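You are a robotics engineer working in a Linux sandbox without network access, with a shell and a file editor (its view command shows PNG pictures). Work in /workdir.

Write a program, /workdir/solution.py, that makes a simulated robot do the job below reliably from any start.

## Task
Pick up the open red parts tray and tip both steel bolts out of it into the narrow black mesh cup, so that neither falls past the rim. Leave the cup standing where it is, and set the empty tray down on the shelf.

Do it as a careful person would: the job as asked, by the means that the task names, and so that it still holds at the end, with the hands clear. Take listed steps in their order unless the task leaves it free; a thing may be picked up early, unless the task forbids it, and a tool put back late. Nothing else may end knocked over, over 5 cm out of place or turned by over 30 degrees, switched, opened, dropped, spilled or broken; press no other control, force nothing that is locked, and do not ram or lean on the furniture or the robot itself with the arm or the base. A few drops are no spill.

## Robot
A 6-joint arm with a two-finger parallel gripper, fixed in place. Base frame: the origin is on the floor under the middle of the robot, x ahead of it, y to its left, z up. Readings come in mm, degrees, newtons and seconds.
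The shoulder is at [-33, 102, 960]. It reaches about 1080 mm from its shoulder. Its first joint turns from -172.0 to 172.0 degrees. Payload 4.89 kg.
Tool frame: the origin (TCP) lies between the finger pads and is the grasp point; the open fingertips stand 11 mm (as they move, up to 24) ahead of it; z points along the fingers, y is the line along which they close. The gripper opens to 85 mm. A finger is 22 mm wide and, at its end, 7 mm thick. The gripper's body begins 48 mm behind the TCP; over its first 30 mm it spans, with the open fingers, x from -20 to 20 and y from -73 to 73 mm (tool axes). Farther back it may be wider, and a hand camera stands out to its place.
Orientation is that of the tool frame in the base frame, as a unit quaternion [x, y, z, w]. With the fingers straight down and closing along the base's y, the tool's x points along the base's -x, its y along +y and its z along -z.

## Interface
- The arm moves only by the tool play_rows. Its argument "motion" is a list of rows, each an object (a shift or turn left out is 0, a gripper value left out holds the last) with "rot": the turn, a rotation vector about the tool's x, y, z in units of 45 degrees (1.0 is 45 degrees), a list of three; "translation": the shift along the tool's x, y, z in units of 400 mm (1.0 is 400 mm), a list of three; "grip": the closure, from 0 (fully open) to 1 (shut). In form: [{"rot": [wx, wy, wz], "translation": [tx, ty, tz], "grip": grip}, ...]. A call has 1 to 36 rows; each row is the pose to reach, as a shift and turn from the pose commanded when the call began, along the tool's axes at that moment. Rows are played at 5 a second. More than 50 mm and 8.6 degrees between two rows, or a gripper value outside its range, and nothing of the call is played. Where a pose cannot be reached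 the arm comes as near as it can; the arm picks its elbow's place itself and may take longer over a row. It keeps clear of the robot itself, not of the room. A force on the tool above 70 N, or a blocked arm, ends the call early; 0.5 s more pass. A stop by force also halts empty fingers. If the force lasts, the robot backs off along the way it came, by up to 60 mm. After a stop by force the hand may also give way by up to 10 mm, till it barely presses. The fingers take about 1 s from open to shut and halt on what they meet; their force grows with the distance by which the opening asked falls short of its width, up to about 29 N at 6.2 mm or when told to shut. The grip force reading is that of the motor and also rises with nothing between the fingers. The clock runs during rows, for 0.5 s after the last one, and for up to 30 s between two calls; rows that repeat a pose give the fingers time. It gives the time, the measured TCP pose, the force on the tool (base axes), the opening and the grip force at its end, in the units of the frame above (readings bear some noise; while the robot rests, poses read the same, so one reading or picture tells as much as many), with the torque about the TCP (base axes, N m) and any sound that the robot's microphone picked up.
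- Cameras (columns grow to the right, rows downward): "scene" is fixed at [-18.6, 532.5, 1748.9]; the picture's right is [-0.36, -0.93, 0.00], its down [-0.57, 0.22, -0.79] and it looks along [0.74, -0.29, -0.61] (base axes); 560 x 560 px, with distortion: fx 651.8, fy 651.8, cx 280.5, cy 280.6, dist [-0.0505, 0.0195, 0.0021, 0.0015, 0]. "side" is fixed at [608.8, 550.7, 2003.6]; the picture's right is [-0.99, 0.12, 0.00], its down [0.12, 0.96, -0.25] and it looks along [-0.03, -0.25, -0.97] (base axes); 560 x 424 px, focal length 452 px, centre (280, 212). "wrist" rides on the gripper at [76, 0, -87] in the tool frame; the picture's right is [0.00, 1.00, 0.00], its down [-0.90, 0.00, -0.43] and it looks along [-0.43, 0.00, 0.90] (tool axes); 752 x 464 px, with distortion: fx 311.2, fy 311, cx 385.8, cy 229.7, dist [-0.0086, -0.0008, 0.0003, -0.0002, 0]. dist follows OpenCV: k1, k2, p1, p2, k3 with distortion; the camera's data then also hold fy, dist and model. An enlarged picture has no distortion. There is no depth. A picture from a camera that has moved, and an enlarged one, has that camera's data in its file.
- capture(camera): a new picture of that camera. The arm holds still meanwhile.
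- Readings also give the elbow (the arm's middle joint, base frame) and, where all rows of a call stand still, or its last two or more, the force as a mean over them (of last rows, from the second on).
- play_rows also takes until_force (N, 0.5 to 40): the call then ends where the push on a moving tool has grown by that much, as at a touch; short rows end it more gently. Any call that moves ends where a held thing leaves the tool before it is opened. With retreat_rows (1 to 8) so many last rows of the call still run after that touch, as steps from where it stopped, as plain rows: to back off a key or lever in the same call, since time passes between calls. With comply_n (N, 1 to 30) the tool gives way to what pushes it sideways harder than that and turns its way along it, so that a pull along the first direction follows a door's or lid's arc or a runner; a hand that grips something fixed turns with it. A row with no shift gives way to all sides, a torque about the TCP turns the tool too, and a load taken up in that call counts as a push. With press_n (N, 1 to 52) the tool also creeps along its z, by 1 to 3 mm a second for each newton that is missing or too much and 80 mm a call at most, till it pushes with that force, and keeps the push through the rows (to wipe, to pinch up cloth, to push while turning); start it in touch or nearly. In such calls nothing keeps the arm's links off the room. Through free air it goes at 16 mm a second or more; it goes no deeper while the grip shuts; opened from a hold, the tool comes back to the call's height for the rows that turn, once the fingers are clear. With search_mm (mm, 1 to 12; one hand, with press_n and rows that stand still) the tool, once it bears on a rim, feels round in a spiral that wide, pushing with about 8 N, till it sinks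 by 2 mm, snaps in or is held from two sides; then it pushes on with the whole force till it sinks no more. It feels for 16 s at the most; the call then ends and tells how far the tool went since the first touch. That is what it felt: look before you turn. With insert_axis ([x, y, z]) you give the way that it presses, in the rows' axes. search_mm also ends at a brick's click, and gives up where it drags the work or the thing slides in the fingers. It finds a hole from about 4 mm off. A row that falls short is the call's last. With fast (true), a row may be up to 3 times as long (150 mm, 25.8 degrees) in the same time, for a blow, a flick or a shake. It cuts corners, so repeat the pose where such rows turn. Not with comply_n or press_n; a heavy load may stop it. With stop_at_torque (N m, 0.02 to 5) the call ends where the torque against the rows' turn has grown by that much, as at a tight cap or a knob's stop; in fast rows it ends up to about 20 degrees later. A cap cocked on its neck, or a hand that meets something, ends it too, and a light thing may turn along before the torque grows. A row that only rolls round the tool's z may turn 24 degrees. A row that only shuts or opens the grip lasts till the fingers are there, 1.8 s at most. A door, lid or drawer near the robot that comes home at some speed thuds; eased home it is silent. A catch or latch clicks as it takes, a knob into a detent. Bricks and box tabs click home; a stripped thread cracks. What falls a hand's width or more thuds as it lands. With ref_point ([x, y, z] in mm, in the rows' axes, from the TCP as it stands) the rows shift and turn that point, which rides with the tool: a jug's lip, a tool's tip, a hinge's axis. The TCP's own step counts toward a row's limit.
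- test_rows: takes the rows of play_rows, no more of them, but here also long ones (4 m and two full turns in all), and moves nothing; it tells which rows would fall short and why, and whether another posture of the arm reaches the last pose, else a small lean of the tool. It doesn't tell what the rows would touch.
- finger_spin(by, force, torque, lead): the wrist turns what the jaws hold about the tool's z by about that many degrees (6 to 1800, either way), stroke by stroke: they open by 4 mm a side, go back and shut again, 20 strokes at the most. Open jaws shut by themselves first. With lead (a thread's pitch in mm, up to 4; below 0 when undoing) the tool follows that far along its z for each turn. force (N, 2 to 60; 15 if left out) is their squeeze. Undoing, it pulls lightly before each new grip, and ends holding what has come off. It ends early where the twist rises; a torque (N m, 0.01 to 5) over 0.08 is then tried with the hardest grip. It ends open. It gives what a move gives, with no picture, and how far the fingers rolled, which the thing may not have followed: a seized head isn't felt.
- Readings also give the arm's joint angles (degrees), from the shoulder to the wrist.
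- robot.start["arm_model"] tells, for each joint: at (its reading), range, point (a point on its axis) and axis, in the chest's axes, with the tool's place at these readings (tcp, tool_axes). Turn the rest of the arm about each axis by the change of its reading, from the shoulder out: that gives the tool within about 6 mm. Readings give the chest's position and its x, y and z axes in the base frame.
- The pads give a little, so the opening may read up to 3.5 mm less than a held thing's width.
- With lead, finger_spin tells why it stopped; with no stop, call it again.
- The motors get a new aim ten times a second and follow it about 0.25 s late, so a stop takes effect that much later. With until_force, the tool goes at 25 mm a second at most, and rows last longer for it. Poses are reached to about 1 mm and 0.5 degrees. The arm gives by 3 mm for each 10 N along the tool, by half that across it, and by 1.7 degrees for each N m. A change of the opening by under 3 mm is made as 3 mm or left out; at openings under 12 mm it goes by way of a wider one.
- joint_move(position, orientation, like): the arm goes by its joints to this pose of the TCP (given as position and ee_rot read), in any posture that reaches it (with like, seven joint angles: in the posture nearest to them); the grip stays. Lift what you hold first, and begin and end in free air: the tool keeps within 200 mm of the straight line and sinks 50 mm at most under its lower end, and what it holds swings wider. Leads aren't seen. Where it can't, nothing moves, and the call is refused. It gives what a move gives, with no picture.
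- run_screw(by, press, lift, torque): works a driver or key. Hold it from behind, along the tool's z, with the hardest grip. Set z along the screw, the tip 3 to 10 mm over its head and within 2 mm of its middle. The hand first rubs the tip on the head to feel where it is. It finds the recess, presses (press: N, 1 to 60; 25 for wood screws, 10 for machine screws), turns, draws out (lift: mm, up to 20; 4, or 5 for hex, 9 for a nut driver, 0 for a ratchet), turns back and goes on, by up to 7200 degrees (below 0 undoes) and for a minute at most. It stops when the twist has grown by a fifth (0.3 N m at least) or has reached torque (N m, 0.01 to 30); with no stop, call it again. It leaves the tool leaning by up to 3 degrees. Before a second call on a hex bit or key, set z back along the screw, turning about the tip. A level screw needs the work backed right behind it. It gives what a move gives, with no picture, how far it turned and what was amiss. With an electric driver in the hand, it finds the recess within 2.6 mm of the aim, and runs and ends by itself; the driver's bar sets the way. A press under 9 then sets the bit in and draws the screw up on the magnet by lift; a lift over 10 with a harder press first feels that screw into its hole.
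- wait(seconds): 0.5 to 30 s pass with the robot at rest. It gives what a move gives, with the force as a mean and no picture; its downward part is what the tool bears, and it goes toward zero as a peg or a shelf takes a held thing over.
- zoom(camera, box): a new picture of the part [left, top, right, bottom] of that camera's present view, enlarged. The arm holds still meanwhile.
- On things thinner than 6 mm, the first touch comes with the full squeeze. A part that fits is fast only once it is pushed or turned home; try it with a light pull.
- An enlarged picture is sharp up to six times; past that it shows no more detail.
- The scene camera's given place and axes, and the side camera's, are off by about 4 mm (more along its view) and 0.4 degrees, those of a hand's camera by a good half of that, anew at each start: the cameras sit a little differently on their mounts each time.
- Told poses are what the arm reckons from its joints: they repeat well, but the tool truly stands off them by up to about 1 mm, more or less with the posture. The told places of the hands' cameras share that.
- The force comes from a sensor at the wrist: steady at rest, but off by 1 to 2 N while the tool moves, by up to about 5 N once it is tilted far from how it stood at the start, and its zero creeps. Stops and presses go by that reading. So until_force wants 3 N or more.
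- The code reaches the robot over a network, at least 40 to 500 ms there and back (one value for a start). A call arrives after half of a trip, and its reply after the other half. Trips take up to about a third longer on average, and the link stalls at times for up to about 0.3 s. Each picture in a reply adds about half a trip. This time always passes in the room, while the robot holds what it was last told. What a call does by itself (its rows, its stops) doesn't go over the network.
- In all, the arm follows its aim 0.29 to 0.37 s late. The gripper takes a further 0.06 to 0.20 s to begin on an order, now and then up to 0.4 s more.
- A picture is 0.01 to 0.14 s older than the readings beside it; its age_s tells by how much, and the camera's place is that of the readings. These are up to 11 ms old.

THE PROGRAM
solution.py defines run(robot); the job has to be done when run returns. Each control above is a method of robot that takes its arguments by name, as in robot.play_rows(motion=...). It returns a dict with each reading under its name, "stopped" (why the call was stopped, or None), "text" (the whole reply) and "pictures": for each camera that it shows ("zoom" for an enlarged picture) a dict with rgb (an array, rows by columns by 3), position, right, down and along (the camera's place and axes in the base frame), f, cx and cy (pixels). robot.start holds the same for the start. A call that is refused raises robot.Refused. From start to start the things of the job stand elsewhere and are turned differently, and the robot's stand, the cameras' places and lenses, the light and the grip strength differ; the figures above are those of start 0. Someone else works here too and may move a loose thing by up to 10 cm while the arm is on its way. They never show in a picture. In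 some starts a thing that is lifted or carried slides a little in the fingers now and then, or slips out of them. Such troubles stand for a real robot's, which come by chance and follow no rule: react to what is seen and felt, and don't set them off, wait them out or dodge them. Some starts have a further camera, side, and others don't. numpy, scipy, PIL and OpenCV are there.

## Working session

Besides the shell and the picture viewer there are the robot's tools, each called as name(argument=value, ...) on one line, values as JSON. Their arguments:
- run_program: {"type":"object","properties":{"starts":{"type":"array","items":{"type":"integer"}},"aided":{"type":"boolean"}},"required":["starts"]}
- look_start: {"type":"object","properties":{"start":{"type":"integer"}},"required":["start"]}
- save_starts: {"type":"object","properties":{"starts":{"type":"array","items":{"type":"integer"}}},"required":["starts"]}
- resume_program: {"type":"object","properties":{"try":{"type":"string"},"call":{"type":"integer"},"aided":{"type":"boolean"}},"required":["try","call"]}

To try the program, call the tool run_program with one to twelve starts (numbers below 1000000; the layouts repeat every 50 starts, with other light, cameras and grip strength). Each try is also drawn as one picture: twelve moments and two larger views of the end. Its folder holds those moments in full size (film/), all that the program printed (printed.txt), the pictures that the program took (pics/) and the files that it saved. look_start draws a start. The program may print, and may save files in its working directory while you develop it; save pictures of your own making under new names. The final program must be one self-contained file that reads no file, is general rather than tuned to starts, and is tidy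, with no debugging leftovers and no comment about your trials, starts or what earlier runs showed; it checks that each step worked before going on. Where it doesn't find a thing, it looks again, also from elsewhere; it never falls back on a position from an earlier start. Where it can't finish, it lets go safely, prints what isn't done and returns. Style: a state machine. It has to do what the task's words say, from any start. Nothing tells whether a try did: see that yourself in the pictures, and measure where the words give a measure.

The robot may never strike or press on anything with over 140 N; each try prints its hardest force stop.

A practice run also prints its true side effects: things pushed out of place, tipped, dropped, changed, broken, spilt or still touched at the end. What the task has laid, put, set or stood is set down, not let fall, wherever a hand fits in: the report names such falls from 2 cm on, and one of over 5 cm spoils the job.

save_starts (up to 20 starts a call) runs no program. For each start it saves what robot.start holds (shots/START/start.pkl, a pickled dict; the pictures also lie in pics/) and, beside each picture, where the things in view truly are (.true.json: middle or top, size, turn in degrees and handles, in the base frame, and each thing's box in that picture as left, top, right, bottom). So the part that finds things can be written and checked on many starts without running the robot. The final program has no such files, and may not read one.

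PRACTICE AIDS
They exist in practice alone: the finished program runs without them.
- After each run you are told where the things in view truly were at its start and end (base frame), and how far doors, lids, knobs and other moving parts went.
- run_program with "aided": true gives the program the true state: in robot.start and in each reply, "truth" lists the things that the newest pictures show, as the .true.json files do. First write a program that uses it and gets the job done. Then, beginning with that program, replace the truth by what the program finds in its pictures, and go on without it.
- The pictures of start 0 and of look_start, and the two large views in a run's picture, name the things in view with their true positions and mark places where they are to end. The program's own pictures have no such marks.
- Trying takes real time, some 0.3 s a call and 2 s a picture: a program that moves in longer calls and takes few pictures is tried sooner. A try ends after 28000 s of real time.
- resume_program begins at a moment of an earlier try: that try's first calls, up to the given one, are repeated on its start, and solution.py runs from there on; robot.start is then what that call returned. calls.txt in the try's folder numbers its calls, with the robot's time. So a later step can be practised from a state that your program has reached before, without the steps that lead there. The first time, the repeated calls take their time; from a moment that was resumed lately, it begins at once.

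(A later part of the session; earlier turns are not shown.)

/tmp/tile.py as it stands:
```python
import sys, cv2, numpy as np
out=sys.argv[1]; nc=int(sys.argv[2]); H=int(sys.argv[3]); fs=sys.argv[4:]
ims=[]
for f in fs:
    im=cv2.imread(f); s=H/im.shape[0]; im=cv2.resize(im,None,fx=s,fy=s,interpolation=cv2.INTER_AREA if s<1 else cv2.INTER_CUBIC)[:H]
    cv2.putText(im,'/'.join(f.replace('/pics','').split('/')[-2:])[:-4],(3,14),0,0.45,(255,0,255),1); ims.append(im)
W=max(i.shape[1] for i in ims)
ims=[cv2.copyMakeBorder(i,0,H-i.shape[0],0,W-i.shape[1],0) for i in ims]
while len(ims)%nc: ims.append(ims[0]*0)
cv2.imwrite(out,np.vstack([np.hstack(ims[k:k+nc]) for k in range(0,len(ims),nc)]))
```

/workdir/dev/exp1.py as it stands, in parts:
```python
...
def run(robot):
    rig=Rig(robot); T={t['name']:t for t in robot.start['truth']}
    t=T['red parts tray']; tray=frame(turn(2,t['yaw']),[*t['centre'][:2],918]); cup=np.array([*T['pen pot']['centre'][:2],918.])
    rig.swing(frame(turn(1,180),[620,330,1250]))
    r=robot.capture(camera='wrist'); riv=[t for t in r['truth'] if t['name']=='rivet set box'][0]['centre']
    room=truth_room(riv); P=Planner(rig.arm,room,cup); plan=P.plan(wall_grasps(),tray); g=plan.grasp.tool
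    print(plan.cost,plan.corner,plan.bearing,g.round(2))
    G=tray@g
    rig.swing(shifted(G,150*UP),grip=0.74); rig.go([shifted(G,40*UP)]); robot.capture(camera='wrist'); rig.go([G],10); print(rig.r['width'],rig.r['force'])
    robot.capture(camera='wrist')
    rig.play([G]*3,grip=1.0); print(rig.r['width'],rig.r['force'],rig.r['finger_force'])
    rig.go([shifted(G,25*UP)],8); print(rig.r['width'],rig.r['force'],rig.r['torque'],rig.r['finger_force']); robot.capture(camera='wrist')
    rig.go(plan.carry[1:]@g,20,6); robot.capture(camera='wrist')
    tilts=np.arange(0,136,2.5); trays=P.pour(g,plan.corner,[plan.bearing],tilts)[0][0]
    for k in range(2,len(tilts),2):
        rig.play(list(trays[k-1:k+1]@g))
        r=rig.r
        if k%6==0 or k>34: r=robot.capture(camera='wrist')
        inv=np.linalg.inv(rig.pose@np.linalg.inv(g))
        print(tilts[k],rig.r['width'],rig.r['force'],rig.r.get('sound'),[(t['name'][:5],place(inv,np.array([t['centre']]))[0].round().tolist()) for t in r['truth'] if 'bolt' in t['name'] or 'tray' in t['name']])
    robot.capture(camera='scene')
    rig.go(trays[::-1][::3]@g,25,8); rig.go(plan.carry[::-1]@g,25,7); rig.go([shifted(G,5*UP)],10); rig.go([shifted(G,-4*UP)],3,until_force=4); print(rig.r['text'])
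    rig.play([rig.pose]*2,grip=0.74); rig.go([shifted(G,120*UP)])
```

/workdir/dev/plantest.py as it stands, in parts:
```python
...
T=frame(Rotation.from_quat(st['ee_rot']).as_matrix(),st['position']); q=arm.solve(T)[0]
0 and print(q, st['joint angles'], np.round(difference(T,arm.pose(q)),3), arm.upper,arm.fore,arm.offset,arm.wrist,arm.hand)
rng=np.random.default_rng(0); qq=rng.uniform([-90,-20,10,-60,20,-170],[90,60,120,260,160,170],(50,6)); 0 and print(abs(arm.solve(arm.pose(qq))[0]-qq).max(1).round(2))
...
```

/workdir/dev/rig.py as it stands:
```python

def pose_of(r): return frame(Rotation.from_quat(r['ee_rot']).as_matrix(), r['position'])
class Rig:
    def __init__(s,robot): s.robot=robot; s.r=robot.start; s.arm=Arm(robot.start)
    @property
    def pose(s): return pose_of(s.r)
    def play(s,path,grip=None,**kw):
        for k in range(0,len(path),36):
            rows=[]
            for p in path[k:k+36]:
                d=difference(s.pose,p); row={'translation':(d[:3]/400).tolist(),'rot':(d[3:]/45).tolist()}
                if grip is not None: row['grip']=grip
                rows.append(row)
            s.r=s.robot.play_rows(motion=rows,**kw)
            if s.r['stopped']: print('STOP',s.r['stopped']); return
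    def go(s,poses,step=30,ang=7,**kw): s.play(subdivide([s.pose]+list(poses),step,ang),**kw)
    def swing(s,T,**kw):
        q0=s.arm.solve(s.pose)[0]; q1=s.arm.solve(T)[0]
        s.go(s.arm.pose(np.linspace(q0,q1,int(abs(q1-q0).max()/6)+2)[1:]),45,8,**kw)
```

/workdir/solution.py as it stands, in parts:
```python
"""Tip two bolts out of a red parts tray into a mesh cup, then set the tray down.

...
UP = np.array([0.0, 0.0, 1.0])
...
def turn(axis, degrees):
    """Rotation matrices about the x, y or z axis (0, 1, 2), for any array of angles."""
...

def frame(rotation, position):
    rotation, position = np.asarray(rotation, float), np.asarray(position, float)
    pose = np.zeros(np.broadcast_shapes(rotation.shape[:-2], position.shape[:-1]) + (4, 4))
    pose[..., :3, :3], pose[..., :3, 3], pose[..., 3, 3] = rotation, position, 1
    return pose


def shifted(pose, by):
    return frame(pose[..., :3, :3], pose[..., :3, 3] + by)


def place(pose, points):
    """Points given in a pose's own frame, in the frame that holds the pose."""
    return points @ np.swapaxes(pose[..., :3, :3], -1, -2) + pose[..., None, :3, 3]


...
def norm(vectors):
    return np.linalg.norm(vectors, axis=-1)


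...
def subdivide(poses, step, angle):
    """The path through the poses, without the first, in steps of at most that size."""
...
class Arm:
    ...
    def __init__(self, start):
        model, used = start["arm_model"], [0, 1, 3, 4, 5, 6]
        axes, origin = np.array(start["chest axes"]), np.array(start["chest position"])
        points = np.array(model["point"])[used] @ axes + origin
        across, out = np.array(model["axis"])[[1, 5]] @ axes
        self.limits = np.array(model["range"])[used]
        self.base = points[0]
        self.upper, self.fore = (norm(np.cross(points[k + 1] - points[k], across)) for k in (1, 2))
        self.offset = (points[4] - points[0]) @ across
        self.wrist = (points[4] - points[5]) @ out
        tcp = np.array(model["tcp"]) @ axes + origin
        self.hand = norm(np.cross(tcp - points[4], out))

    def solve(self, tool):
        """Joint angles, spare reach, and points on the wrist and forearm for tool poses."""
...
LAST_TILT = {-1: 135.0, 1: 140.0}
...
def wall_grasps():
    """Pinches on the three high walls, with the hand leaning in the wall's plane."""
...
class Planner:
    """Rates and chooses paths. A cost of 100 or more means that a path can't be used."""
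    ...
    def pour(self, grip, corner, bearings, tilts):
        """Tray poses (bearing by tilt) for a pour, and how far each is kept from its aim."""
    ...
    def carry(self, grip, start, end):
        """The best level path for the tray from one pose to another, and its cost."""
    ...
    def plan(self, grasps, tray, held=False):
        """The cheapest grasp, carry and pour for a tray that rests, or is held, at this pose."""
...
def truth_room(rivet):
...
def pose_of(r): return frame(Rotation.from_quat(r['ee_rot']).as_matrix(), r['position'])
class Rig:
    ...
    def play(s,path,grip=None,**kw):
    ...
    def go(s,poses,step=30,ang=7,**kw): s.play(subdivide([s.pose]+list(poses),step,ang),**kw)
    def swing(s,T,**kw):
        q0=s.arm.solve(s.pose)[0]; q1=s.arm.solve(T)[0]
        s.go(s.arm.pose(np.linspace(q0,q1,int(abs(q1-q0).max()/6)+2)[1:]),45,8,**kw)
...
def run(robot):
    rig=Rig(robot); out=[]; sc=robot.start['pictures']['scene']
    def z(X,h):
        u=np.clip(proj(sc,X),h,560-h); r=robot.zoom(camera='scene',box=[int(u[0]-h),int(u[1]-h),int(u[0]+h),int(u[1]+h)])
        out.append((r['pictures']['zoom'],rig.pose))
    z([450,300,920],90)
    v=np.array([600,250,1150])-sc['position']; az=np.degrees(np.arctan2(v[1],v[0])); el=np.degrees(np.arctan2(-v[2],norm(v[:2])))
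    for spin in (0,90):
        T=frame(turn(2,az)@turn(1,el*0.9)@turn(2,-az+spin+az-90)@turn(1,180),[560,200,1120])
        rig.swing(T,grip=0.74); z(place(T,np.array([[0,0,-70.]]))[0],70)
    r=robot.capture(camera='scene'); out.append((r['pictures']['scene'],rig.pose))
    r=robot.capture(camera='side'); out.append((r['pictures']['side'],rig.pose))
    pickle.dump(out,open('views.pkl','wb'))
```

```bash
cd /workdir; df -h . | tail -1
python3 - <<'E'
import json,numpy as np
n=np.array([1,1])/2**.5; a=np.array([1,-1])/2**.5
for i in range(20):
    th={t['name']:t for t in json.load(open(f'shots/{i}/pics/000_scene.true.json'))['things']}
    t=np.array(th['red parts tray']['centre'][:2]); c=np.array(th['pen pot']['centre'][:2])
    print(i,'tray',round(t@a),round(t@n),th['red parts tray']['yaw'],'cup',round(c@a),round(c@n),'d',round(np.linalg.norm(t-c)),end=' | ' if i%2==0 else '\n')
E
cat > dev/exp3.py <<'E'
import pickle
class Log:
    def __init__(s,robot): s.robot=robot; s.start=robot.start; s.last={}; s.shots=[]; s.held=None; s.rel=None; s.note(robot.start)
    def note(s,r):
        for t in r.get('truth',[]):
            v=np.r_[t['centre'],t['yaw'],t['tilt']]
            if 'bolt' in t['name']: continue
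            if 'tray' in t['name'] and s.held:
                rel=place(np.linalg.inv(pose_of(r)),np.array([t['centre']]))[0]
                if s.rel is None or norm(rel-s.rel)>2.5:
                    print('  in hand',s.held,r['t'],rel.round(1),r['width'],np.round(r['position'])); s.rel=rel
            elif t['name'] in s.last and norm(v[:3]-s.last[t['name']][:3])>3:
                print('  MOVED',t['name'],r['t'],s.last[t['name']],v,'tcp',np.round(r['position']))
            s.last[t['name']]=v
        extra=set(r)-{'t','position','ee_rot','force','torque','width','finger_force','joint angles','elbow','chest position','chest axes','stopped','text','pictures','truth','arm_model'}
        if extra: print('  extra',r['t'],{k:r[k] for k in extra})
        return r
    def play_rows(s,**k): return s.note(s.robot.play_rows(**k))
    def capture(s,camera,tag=''):
        r=s.note(s.robot.capture(camera=camera)); s.shots.append((tag,camera,r)); return r
def run(robot):
    log=Log(robot); rig=Rig(log)
    def things():
        t=log.last['red parts tray']; return frame(turn(2,t[3]),[*t[:2],918]), np.array([*log.last['pen pot'][:2],918.])
    log.shots.append(('start','all',robot.start))
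    eye=np.array([76,0,-87.]); ray=np.array([-np.sin(np.radians(11)),0,np.cos(np.radians(11))])
    tray,cup=things(); focus=(tray[:3,3]+cup)/2+30*UP
    for az,lean,H in ((0,10,430),(-70,22,400),(0,38,370),(70,22,400),(180,-22,420)):
        R=turn(2,45+az)@turn(1,180-lean); d=R@ray
        T=frame(R,focus+d*H/d[2]-R@eye)
        q,reach,_=rig.arm.solve(T)
        while reach<15: T=shifted(T,[-14,-14,0]); q,reach,_=rig.arm.solve(T)
        rig.swing(T,grip=0.74); log.capture('wrist','survey')
    room=truth_room(log.last['rivet set box'][:3])
    for attempt in range(3):
        tray,cup=things(); P=Planner(rig.arm,room,cup); plan=P.plan(wall_grasps(),tray); g=plan.grasp.tool; G=tray@g
        print('plan',round(plan.cost,1),plan.corner,plan.bearing,g[:3,3],g[:3,2].round(2),g[2,0].round(2))
        rig.swing(shifted(G,220*UP)); rig.go([shifted(G,70*UP)],20); log.capture('wrist','hover')
        t2,c2=things()
        if norm(t2[:3,3]-tray[:3,3])<3 and norm(c2-cup)<3: break
        rig.go([shifted(G,220*UP)])
    rig.go([G],10,until_force=6); log.capture('wrist','bottom')
    rig.play([G]*3,grip=1.0); log.held='lift'
    rig.go([shifted(G,25*UP)],8); log.capture('wrist','lift'); log.held='carry'
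    path=subdivide([rig.pose]+list(plan.carry[1:]@g),20,6)
    for k in range(0,len(path),5):
        rig.play(path[k:k+5])
        if rig.r['stopped']: break
    log.capture('wrist','entry'); log.capture('scene','entry'); log.held='pour'
    if not rig.r['stopped']:
        P.cup=things()[1]
        tilts=np.arange(55,LAST_TILT[plan.corner.side]+1,2.5); trays=P.pour(g,plan.corner,[plan.bearing],tilts)[0][0]
        rig.go(trays[:10]@g); log.capture('wrist','mid'); rig.go(trays[10:]@g); log.capture('wrist','end'); log.held='back'
        rig.go(trays[::-1][::3]@g,25,8); rig.go(plan.carry[::-1]@g,25,7); rig.go([shifted(G,8*UP)],10); rig.go([shifted(G,-4*UP)],3,until_force=4)
    log.held=None; log.last.pop('red parts tray')
    rig.play([rig.pose]*2,grip=0.74); rig.go([shifted(rig.pose,220*UP)])
    for spot in (tray[:3,3],things()[1]):
        R=turn(2,45)@turn(1,180-(-5)); d=R@ray; T=frame(R,spot+d*400/d[2]-R@eye); q,reach,_=rig.arm.solve(T)
        while reach<15: T=shifted(T,[-14,-14,0]); q,reach,_=rig.arm.solve(T)
        rig.swing(T); log.capture('wrist','check')
    pickle.dump(log.shots,open('shots.pkl','wb'))
E
cat dev/{p0_head,p1_arm,p2_plan,truthroom,rig,exp3}.py > solution.py; python3 -c "import solution"
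```

```text
/dev/vda        252G  1.5G   80G   2% /
0 tray 185 754 -120.0 cup 347 910 d 225 | 1 tray 276 733 51.0 cup 401 689 d 132
2 tray 183 705 7.0 cup 455 714 d 272 | 3 tray 166 794 161.0 cup 313 729 d 161
4 tray 182 751 -86.0 cup 576 793 d 395 | 5 tray 52 747 -136.0 cup 225 709 d 177
6 tray 175 758 178.0 cup 477 893 d 331 | 7 tray 200 790 -134.0 cup 363 817 d 165
8 tray 243 857 -37.0 cup 448 878 d 206 | 9 tray 214 726 -113.0 cup 509 697 d 296
10 tray 141 745 -173.0 cup 387 730 d 247 | 11 tray 206 777 -99.0 cup 436 844 d 239
12 tray 206 838 151.0 cup 284 960 d 144 | 13 tray 156 786 73.0 cup 317 743 d 167
14 tray 173 749 105.0 cup 419 757 d 245 | 15 tray 183 749 -13.0 cup 337 834 d 176
16 tray 254 934 42.0 cup 398 859 d 163 | 17 tray 185 704 -65.0 cup 344 775 d 173
18 tray 121 699 5.0 cup 396 776 d 286 | 19 tray 158 820 -42.0 cup 470 813 d 312
```

run_program(starts=[0,2,3,4,5,6], aided=true)

```text
start 0: the program crashed; ended at 4 s after 2 calls; force stops 0; side effects: none; picture: runs/006_start0/film.png
truly, at the start (base frame, mm): red parts tray middle [664.0, 403.0, 944.0], turned -120.0 degrees; pen pot middle [889.0, 398.0, 967.0], turned -33.0 degrees; medium hex bolt middle [665.0, 402.0, 929.0], turned -123.0 degrees; short hex bolt middle [643.0, 376.0, 929.0], turned 54.0 degrees
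truly, at the end (base frame, mm): red parts tray middle [664.0, 403.0, 944.0], turned -120.0 degrees; pen pot middle [889.0, 398.0, 967.0], turned -33.0 degrees; medium hex bolt middle [665.0, 402.0, 929.0], turned -123.0 degrees; short hex bolt middle [643.0, 376.0, 929.0], turned 54.0 degrees; rivet set box middle [673.0, 607.0, 1018.0], turned -45.0 degrees
  extra 3.5 {"joints allow a turn about the tool's z of": [200.0, -140.0]}
Traceback (most recent call last):
  File "solution.py", line 468, in run
    rig.swing(T,grip=0.74); log.capture('wrist','survey')
                            ~~~~~~~~~~~^^^^^^^^^^^^^^^^^^
  File "solution.py", line 455, in capture
    r=s.note(s.robot.capture(camera=camera)); s.shots.append((tag,camera,r)); return r
  File "solution.py", line 451, in note
    if extra: print('  extra',r['t'],{k:r[k] for k in extra})
                              ~^^^^^
KeyError: 't'

start 2: the program crashed; ended at 4 s after 2 calls; force stops 0; side effects: none; picture: runs/006_start2/film.png
truly, at the start (base frame, mm): red parts tray middle [628.0, 369.0, 944.0], turned 7.0 degrees; pen pot middle [827.0, 183.0, 967.0], turned 137.0 degrees; medium hex bolt middle [628.0, 371.0, 929.0], turned 4.0 degrees; short hex bolt middle [661.0, 368.0, 929.0], turned -180.0 degrees
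truly, at the end (base frame, mm): red parts tray middle [628.0, 369.0, 944.0], turned 7.0 degrees; pen pot middle [827.0, 183.0, 967.0], turned 137.0 degrees; medium hex bolt middle [628.0, 371.0, 929.0], turned 4.0 degrees; short hex bolt middle [661.0, 368.0, 929.0], turned -180.0 degrees
  extra 4.0 {"joints allow a turn about the tool's z of": [210.0, -130.0]}
Traceback (most recent call last):
  File "solution.py", line 468, in run
    rig.swing(T,grip=0.74); log.capture('wrist','survey')
                            ~~~~~~~~~~~^^^^^^^^^^^^^^^^^^
  File "solution.py", line 455, in capture
    r=s.note(s.robot.capture(camera=camera)); s.shots.append((tag,camera,r)); return r
  File "solution.py", line 451, in note
    if extra: print('  extra',r['t'],{k:r[k] for k in extra})
                              ~^^^^^
KeyError: 't'

start 3: the program crashed; ended at 3 s after 2 calls; force stops 0; side effects: none; picture: runs/006_start3/film.png
truly, at the start (base frame, mm): red parts tray middle [679.0, 444.0, 944.0], turned 161.0 degrees; pen pot middle [737.0, 294.0, 967.0], turned 110.0 degrees; medium hex bolt middle [678.0, 443.0, 929.0], turned 158.0 degrees; short hex bolt middle [649.0, 460.0, 929.0], turned -25.0 degrees
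truly, at the end (base frame, mm): red parts tray middle [679.0, 444.0, 944.0], turned 161.0 degrees; pen pot middle [737.0, 294.0, 967.0], turned 110.0 degrees; medium hex bolt middle [678.0, 443.0, 929.0], turned 158.0 degrees; short hex bolt middle [649.0, 460.0, 929.0], turned -25.0 degrees; rivet set box middle [637.0, 643.0, 1018.0], turned -45.0 degrees
  extra 2.4 {"joints allow a turn about the tool's z of": [200.0, -140.0]}
Traceback (most recent call last):
  File "solution.py", line 468, in run
    rig.swing(T,grip=0.74); log.capture('wrist','survey')
                            ~~~~~~~~~~~^^^^^^^^^^^^^^^^^^
  File "solution.py", line 455, in capture
    r=s.note(s.robot.capture(camera=camera)); s.shots.append((tag,camera,r)); return r
  File "solution.py", line 451, in note
    if extra: print('  extra',r['t'],{k:r[k] for k in extra})
                              ~^^^^^
KeyError: 't'

start 4: the program crashed; ended at 4 s after 2 calls; force stops 0; side effects: none; picture: runs/006_start4/film.png
truly, at the start (base frame, mm): red parts tray middle [660.0, 402.0, 944.0], turned -86.0 degrees; pen pot middle [968.0, 154.0, 967.0], turned 48.0 degrees; medium hex bolt middle [662.0, 402.0, 929.0], turned -89.0 degrees; short hex bolt middle [657.0, 368.0, 929.0], turned 87.0 degrees
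truly, at the end (base frame, mm): red parts tray middle [660.0, 402.0, 944.0], turned -86.0 degrees; pen pot middle [968.0, 154.0, 967.0], turned 48.0 degrees; medium hex bolt middle [662.0, 402.0, 929.0], turned -89.0 degrees; short hex bolt middle [657.0, 368.0, 929.0], turned 87.0 degrees
  extra 3.6 {"joints allow a turn about the tool's z of": [210.0, -130.0]}
Traceback (most recent call last):
  File "solution.py", line 468, in run
    rig.swing(T,grip=0.74); log.capture('wrist','survey')
                            ~~~~~~~~~~~^^^^^^^^^^^^^^^^^^
  File "solution.py", line 455, in capture
    r=s.note(s.robot.capture(camera=camera)); s.shots.append((tag,camera,r)); return r
  File "solution.py", line 451, in note
    if extra: print('  extra',r['t'],{k:r[k] for k in extra})
                              ~^^^^^
KeyError: 't'

start 5: the program crashed; ended at 3 s after 2 calls; force stops 0; side effects: none; picture: runs/006_start5/film.png
truly, at the start (base frame, mm): red parts tray middle [565.0, 491.0, 944.0], turned -136.0 degrees; pen pot middle [660.0, 342.0, 967.0], turned -167.0 degrees; medium hex bolt middle [566.0, 490.0, 929.0], turned -139.0 degrees; short hex bolt middle [538.0, 472.0, 929.0], turned 37.0 degrees
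truly, at the end (base frame, mm): red parts tray middle [565.0, 491.0, 944.0], turned -136.0 degrees; pen pot middle [660.0, 342.0, 967.0], turned -167.0 degrees; medium hex bolt middle [566.0, 490.0, 929.0], turned -139.0 degrees; short hex bolt middle [538.0, 472.0, 929.0], turned 37.0 degrees; rivet set box middle [566.0, 643.0, 1018.0], turned -45.0 degrees
  extra 2.8 {"joints allow a turn about the tool's z of": [190.0, -150.0]}
Traceback (most recent call last):
  File "solution.py", line 468, in run
    rig.swing(T,grip=0.74); log.capture('wrist','survey')
                            ~~~~~~~~~~~^^^^^^^^^^^^^^^^^^
  File "solution.py", line 455, in capture
    r=s.note(s.robot.capture(camera=camera)); s.shots.append((tag,camera,r)); return r
  File "solution.py", line 451, in note
    if extra: print('  extra',r['t'],{k:r[k] for k in extra})
                              ~^^^^^
KeyError: 't'

start 6: the program crashed; ended at 4 s after 2 calls; force stops 0; side effects: none; picture: runs/006_start6/film.png
truly, at the start (base frame, mm): red parts tray middle [660.0, 412.0, 944.0], turned 178.0 degrees; pen pot middle [969.0, 294.0, 967.0], turned -85.0 degrees; medium hex bolt middle [660.0, 411.0, 929.0], turned 175.0 degrees; short hex bolt middle [627.0, 418.0, 929.0], turned -8.0 degrees
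truly, at the end (base frame, mm): red parts tray middle [660.0, 412.0, 944.0], turned 178.0 degrees; pen pot middle [969.0, 294.0, 967.0], turned -85.0 degrees; medium hex bolt middle [660.0, 411.0, 929.0], turned 175.0 degrees; short hex bolt middle [627.0, 418.0, 929.0], turned -8.0 degrees
  extra 3.6 {"joints allow a turn about the tool's z of": [210.0, -140.0]}
Traceback (most recent call last):
  File "solution.py", line 468, in run
    rig.swing(T,grip=0.74); log.capture('wrist','survey')
                            ~~~~~~~~~~~^^^^^^^^^^^^^^^^^^
  File "solution.py", line 455, in capture
    r=s.note(s.robot.capture(camera=camera)); s.shots.append((tag,camera,r)); return r
  File "solution.py", line 451, in note
    if extra: print('  extra',r['t'],{k:r[k] for k in extra})
                              ~^^^^^
KeyError: 't'
```

```bash
cd /workdir; python3 - <<'E'
s=open('dev/exp3.py').read()
s=s.replace("""    def note(s,r):
""","""    def note(s,r):
        if 'position' in r: s.rd=r
        else: r={**s.rd,**r}
        r={'t':s.rd.get('t'),**r}
""").replace("'truth','arm_model'}","'truth','arm_model',\"joints allow a turn about the tool's z of\"}")
open('dev/exp3.py','w').write(s)
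E
cat dev/{p0_head,p1_arm,p2_plan,truthroom,rig,exp3}.py > solution.py; python3 -c "import solution"
```

```text
(no output)
```

run_program(starts=[0,2], aided=true)

```text
start 0: the program crashed; ended at 8 s after 3 calls; force stops 0; side effects: none; picture: runs/007_start0/film.png
truly, at the start (base frame, mm): red parts tray middle [664.0, 403.0, 944.0], turned -120.0 degrees; pen pot middle [889.0, 398.0, 967.0], turned -33.0 degrees; medium hex bolt middle [665.0, 402.0, 929.0], turned -123.0 degrees; short hex bolt middle [643.0, 376.0, 929.0], turned 54.0 degrees
truly, at the end (base frame, mm): red parts tray middle [664.0, 403.0, 944.0], turned -120.0 degrees; pen pot middle [889.0, 398.0, 967.0], turned -33.0 degrees; medium hex bolt middle [665.0, 402.0, 929.0], turned -123.0 degrees; short hex bolt middle [643.0, 376.0, 929.0], turned 54.0 degrees; rivet set box middle [673.0, 607.0, 1018.0], turned -45.0 degrees; bit case snap lid middle [565.0, 615.0, 969.0], turned to -0.0 degrees (shut 0.0, open 100.0); short hammer middle [529.0, 518.0, 935.0], turned -45.0 degrees; red bit case middle [566.0, 617.0, 941.0], turned -45.0 degrees; long measuring tape middle [424.0, 644.0, 950.0], turned 35.0 degrees
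truly, parts that move: bit case snap lid turns from 0 (shut) to 100 (open) degrees: -0 at the start, -0 to -0 on the way, -0 at the end
  extra 3.8 {'taken': ''}
Traceback (most recent call last):
  File "solution.py", line 471, in run
    rig.swing(T,grip=0.74); log.capture('wrist','survey')
    ~~~~~~~~~^^^^^^^^^^^^^
  File "solution.py", line 435, in swing
    s.go(s.arm.pose(np.linspace(q0,q1,int(abs(q1-q0).max()/6)+2)[1:]),45,8,**kw)
    ~~~~^^^^^^^^^^^^^^^^^^^^^^^^^^^^^^^^^^^^^^^^^^^^^^^^^^^^^^^^^^^^^^^^^^^^^^^^
  File "solution.py", line 432, in go
    def go(s,poses,step=30,ang=7,**kw): s.play(subdivide([s.pose]+list(poses),step,ang),**kw)
                                        ~~~~~~^^^^^^^^^^^^^^^^^^^^^^^^^^^^^^^^^^^^^^^^^^^^^^^
  File "solution.py", line 430, in play
    s.r=s.robot.play_rows(motion=rows,**kw)
        ~~~~~~~~~~~~~~~~~^^^^^^^^^^^^^^^^^^
  File "solution.py", line 456, in play_rows
    def play_rows(s,**k): return s.note(s.robot.play_rows(**k))
                                 ~~~~~~^^^^^^^^^^^^^^^^^^^^^^^^
  File "solution.py", line 444, in note
    v=np.r_[t['centre'],t['yaw'],t['tilt']]
                        ~^^^^^^^
KeyError: 'yaw'

start 2: the program crashed; ended at 8 s after 3 calls; force stops 0; side effects: none; picture: runs/007_start2/film.png
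truly, at the start (base frame, mm): red parts tray middle [628.0, 369.0, 944.0], turned 7.0 degrees; pen pot middle [827.0, 183.0, 967.0], turned 137.0 degrees; medium hex bolt middle [628.0, 371.0, 929.0], turned 4.0 degrees; short hex bolt middle [661.0, 368.0, 929.0], turned -180.0 degrees
truly, at the end (base frame, mm): red parts tray middle [628.0, 369.0, 944.0], turned 7.0 degrees; pen pot middle [827.0, 183.0, 967.0], turned 137.0 degrees; medium hex bolt middle [628.0, 371.0, 929.0], turned 4.0 degrees; short hex bolt middle [661.0, 368.0, 929.0], turned -180.0 degrees; rivet set box middle [602.0, 607.0, 1018.0], turned -45.0 degrees; bit case snap lid middle [494.0, 615.0, 969.0], turned to -0.0 degrees (shut 0.0, open 100.0); short hammer middle [458.0, 518.0, 935.0], turned -45.0 degrees
truly, parts that move: bit case snap lid turns from 0 (shut) to 100 (open) degrees: -0 at the start, -0 to -0 on the way, -0 at the end
  extra 4.0 {'taken': ''}
Traceback (most recent call last):
  File "solution.py", line 471, in run
    rig.swing(T,grip=0.74); log.capture('wrist','survey')
    ~~~~~~~~~^^^^^^^^^^^^^
  File "solution.py", line 435, in swing
    s.go(s.arm.pose(np.linspace(q0,q1,int(abs(q1-q0).max()/6)+2)[1:]),45,8,**kw)
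    ~~~~^^^^^^^^^^^^^^^^^^^^^^^^^^^^^^^^^^^^^^^^^^^^^^^^^^^^^^^^^^^^^^^^^^^^^^^^
  File "solution.py", line 432, in go
    def go(s,poses,step=30,ang=7,**kw): s.play(subdivide([s.pose]+list(poses),step,ang),**kw)
                                        ~~~~~~^^^^^^^^^^^^^^^^^^^^^^^^^^^^^^^^^^^^^^^^^^^^^^^
  File "solution.py", line 430, in play
    s.r=s.robot.play_rows(motion=rows,**kw)
        ~~~~~~~~~~~~~~~~~^^^^^^^^^^^^^^^^^^
  File "solution.py", line 456, in play_rows
    def play_rows(s,**k): return s.note(s.robot.play_rows(**k))
                                 ~~~~~~^^^^^^^^^^^^^^^^^^^^^^^^
  File "solution.py", line 444, in note
    v=np.r_[t['centre'],t['yaw'],t['tilt']]
                        ~^^^^^^^
KeyError: 'yaw'
```

```bash
cd /workdir; python3 - <<'E'
s=open('dev/exp3.py').read()
s=s.replace("            v=np.r_[t['centre'],t['yaw'],t['tilt']]\n","            if 'yaw' not in t: continue\n            v=np.r_[t['centre'],t['yaw'],t.get('tilt',0)]\n").replace("'truth','arm_model',","'truth','arm_model','taken',")
s=s.replace("room=truth_room(log.last['rivet set box'][:3])","room=truth_room(log.last['rivet set box'][:3])")
open('dev/exp3.py','w').write(s)
E
cat dev/{p0_head,p1_arm,p2_plan,truthroom,rig,exp3}.py > solution.py; python3 -c "import solution"
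```

```text
(no output)
```

run_program(starts=[0], aided=true)

```text
start 0: the program ran to its end; ended at 95 s after 44 calls; force stops 0; side effects: none; picture: runs/008_start0/film.png
truly, at the start (base frame, mm): red parts tray middle [664.0, 403.0, 944.0], turned -120.0 degrees; pen pot middle [889.0, 398.0, 967.0], turned -33.0 degrees; medium hex bolt middle [665.0, 402.0, 929.0], turned -123.0 degrees; short hex bolt middle [643.0, 376.0, 929.0], turned 54.0 degrees
truly, at the end (base frame, mm): red parts tray middle [664.0, 403.0, 944.0], turned -120.0 degrees; pen pot middle [884.0, 392.0, 967.0], turned -33.0 degrees; medium hex bolt middle [897.0, 370.0, 947.0], turned -42.0 degrees; short hex bolt middle [873.0, 396.0, 929.0], turned 127.0 degrees; hand wheel middle [629.0, 219.0, 835.0], turned to 0.0 degrees (shut 0.0, open 360.0); rivet set box middle [673.0, 607.0, 1018.0], turned -45.0 degrees
truly, parts that move: bit case snap lid turns from 0 (shut) to 100 (open) degrees: -0 at the start, -0 to -0 on the way, -0 at the end; hand wheel turns from 0 (shut) to 360 (open) degrees: 0 at the start, 0 to 0 on the way, 0 at the end
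plan 1.7 Corner(end=-1, side=-1) 220.0 [56.25  2.   49.  ] [-0.   -0.77 -0.64] 0.77
  extra 43.2 {'mean force': [-2.47, 0.0, -0.93]}
  in hand lift 44.9 [-16.6  56.5  16.4] 3.0 [637. 353. 992.]
  MOVED pen pot 69.8 [889. 398. 967. -33.   0.] [884. 392. 967. -33.   0.] tcp [ 879.  314. 1092.]
  extra 83.3 {'stopped in row 4': "the force on the tool changed by as much as was asked; the commanded pose now lies on the row's line, as far along as the tool got"}
STOP stopped in row 4: the force on the tool changed by as much as was asked; the commanded pose now lies on the row's line, as far along as the tool got
  extra 85.0 {'mean force': [-1.89, 0.14, -0.39]}
  extra 87.5 {'out of reach, approached as far as the arm can': 'row 8 (row 8: joint 3 at its end (1 is at the shoulder); short by 25.0 mm and 0.0 degrees)'}
```

```bash
cd /workdir; ls runs/008_start0/pics/*.png; python3 /tmp/tile.py /tmp/t.png 3 330 $(ls runs/008_start0/pics/*.png | grep -v 000_)
```

```text
runs/008_start0/pics/000_scene.png
runs/008_start0/pics/000_side.png
runs/008_start0/pics/000_wrist.png
runs/008_start0/pics/002_wrist.png
runs/008_start0/pics/005_wrist.png
runs/008_start0/pics/007_wrist.png
runs/008_start0/pics/010_wrist.png
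runs/008_start0/pics/014_wrist.png
runs/008_start0/pics/018_wrist.png
runs/008_start0/pics/021_wrist.png
runs/008_start0/pics/024_wrist.png
runs/008_start0/pics/037_wrist.png
runs/008_start0/pics/038_scene.png
runs/008_start0/pics/040_wrist.png
runs/008_start0/pics/043_wrist.png
runs/008_start0/pics/053_wrist.png
runs/008_start0/pics/056_wrist.png
```

View /tmp/t.png

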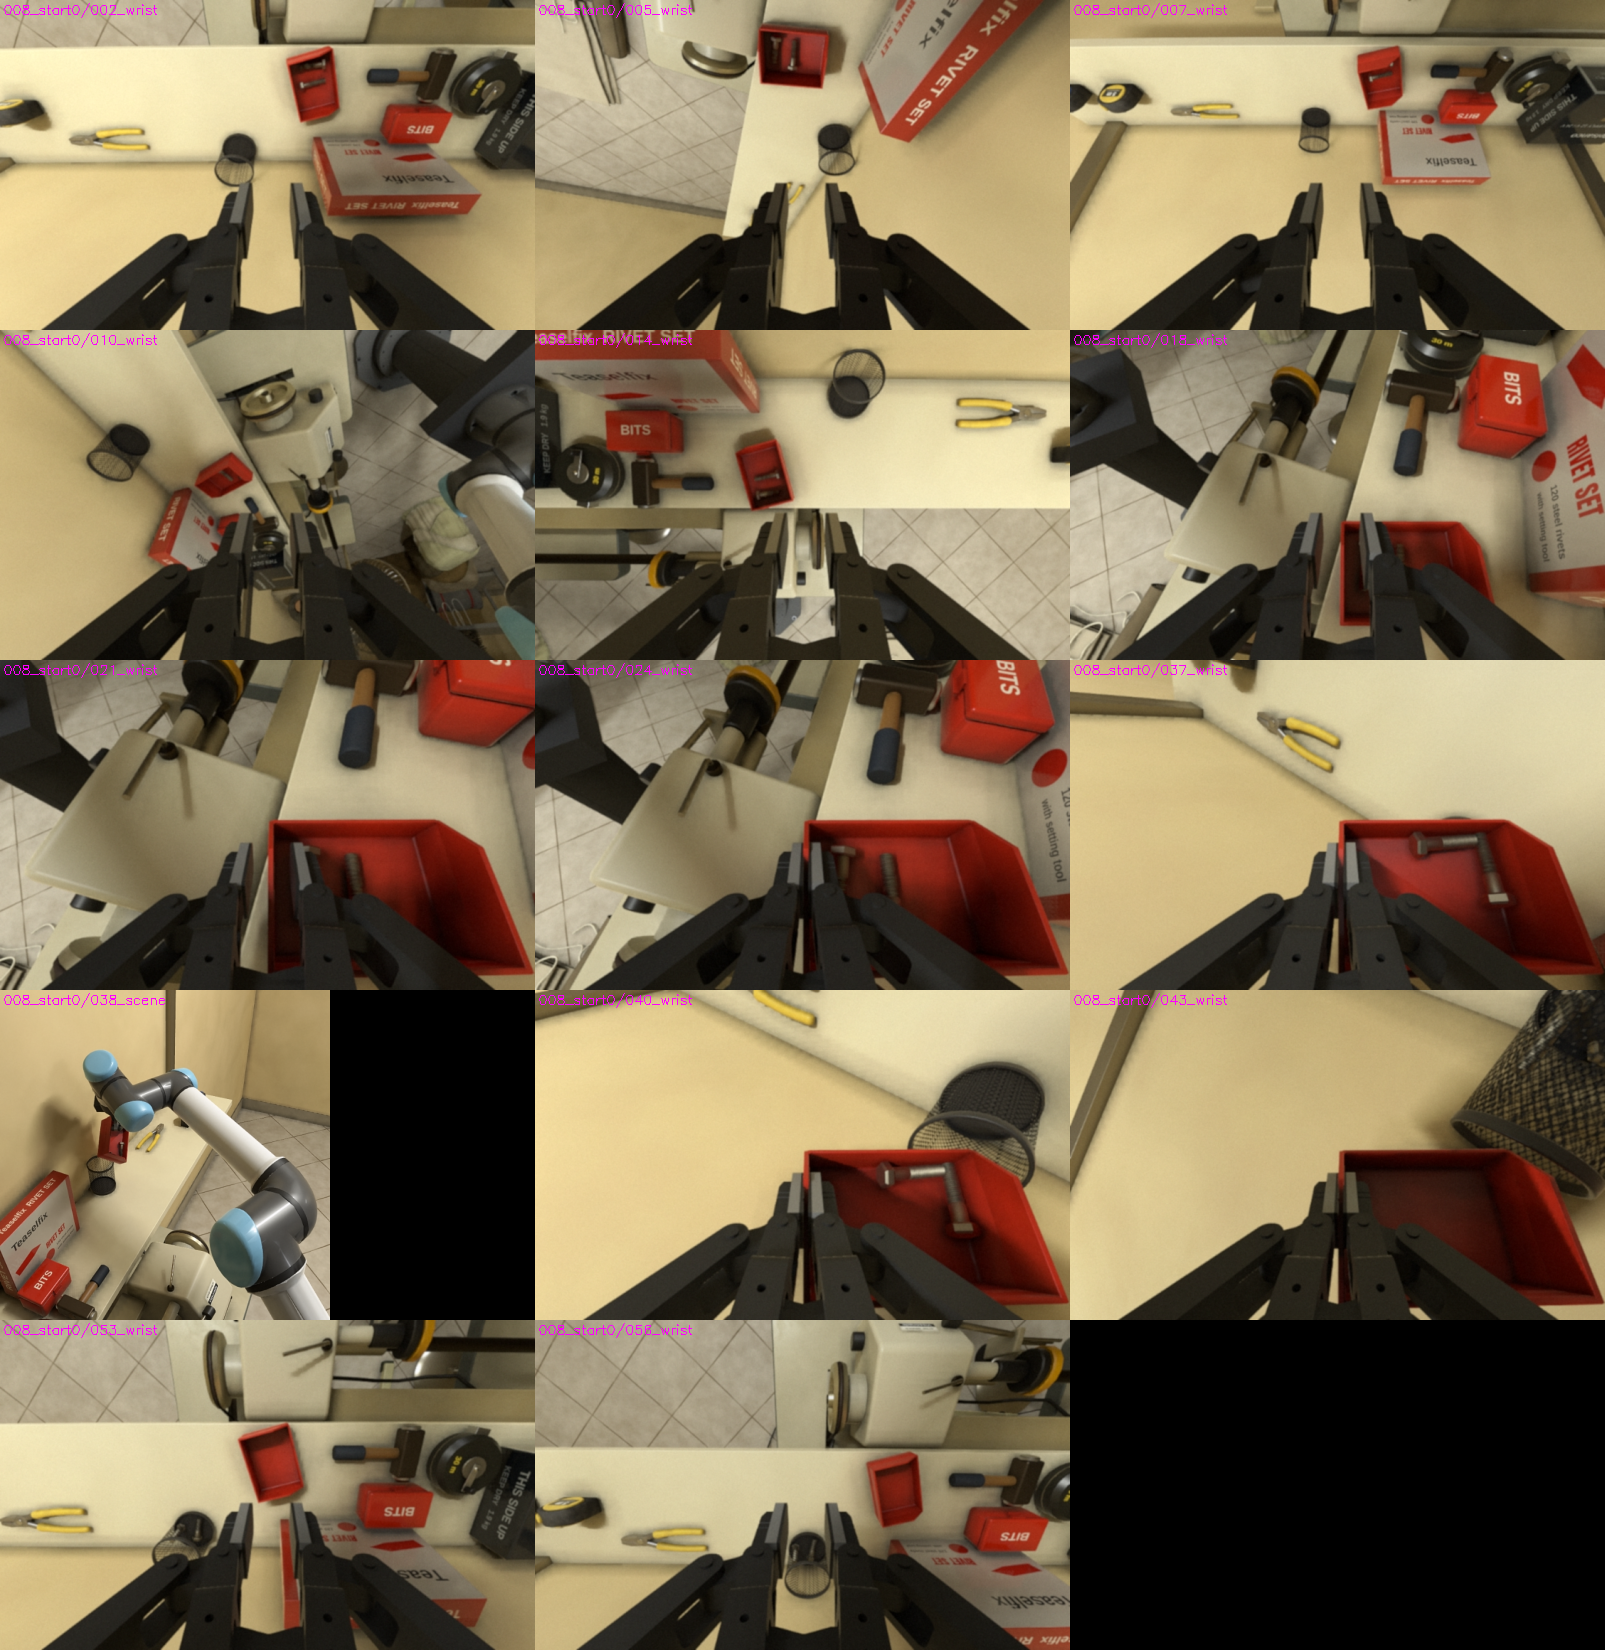

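```bash
cd /workdir; python3 - <<'E'
s=open('dev/exp3.py').read()
s=s.replace("        if extra: print(","        extra={k for k in extra if k!='mean force' and not k.startswith('stopped in') and not k.startswith('out of reach')}\n        if extra: print(")
s=s.replace("(-70,22,400),(0,38,370),(70,22,400)","(-60,22,400),(0,38,370),(55,22,400)")
open('dev/exp3.py','w').write(s)
s=open('dev/rig.py').read()
s=s.replace("print('STOP',s.r['stopped'])","print('STOP',s.r['stopped'][:70])")
open('dev/rig.py','w').write(s)
E
cat dev/{p0_head,p1_arm,p2_plan,truthroom,rig,exp3}.py > solution.py; python3 -c "import solution"
```

```text
(no output)
```

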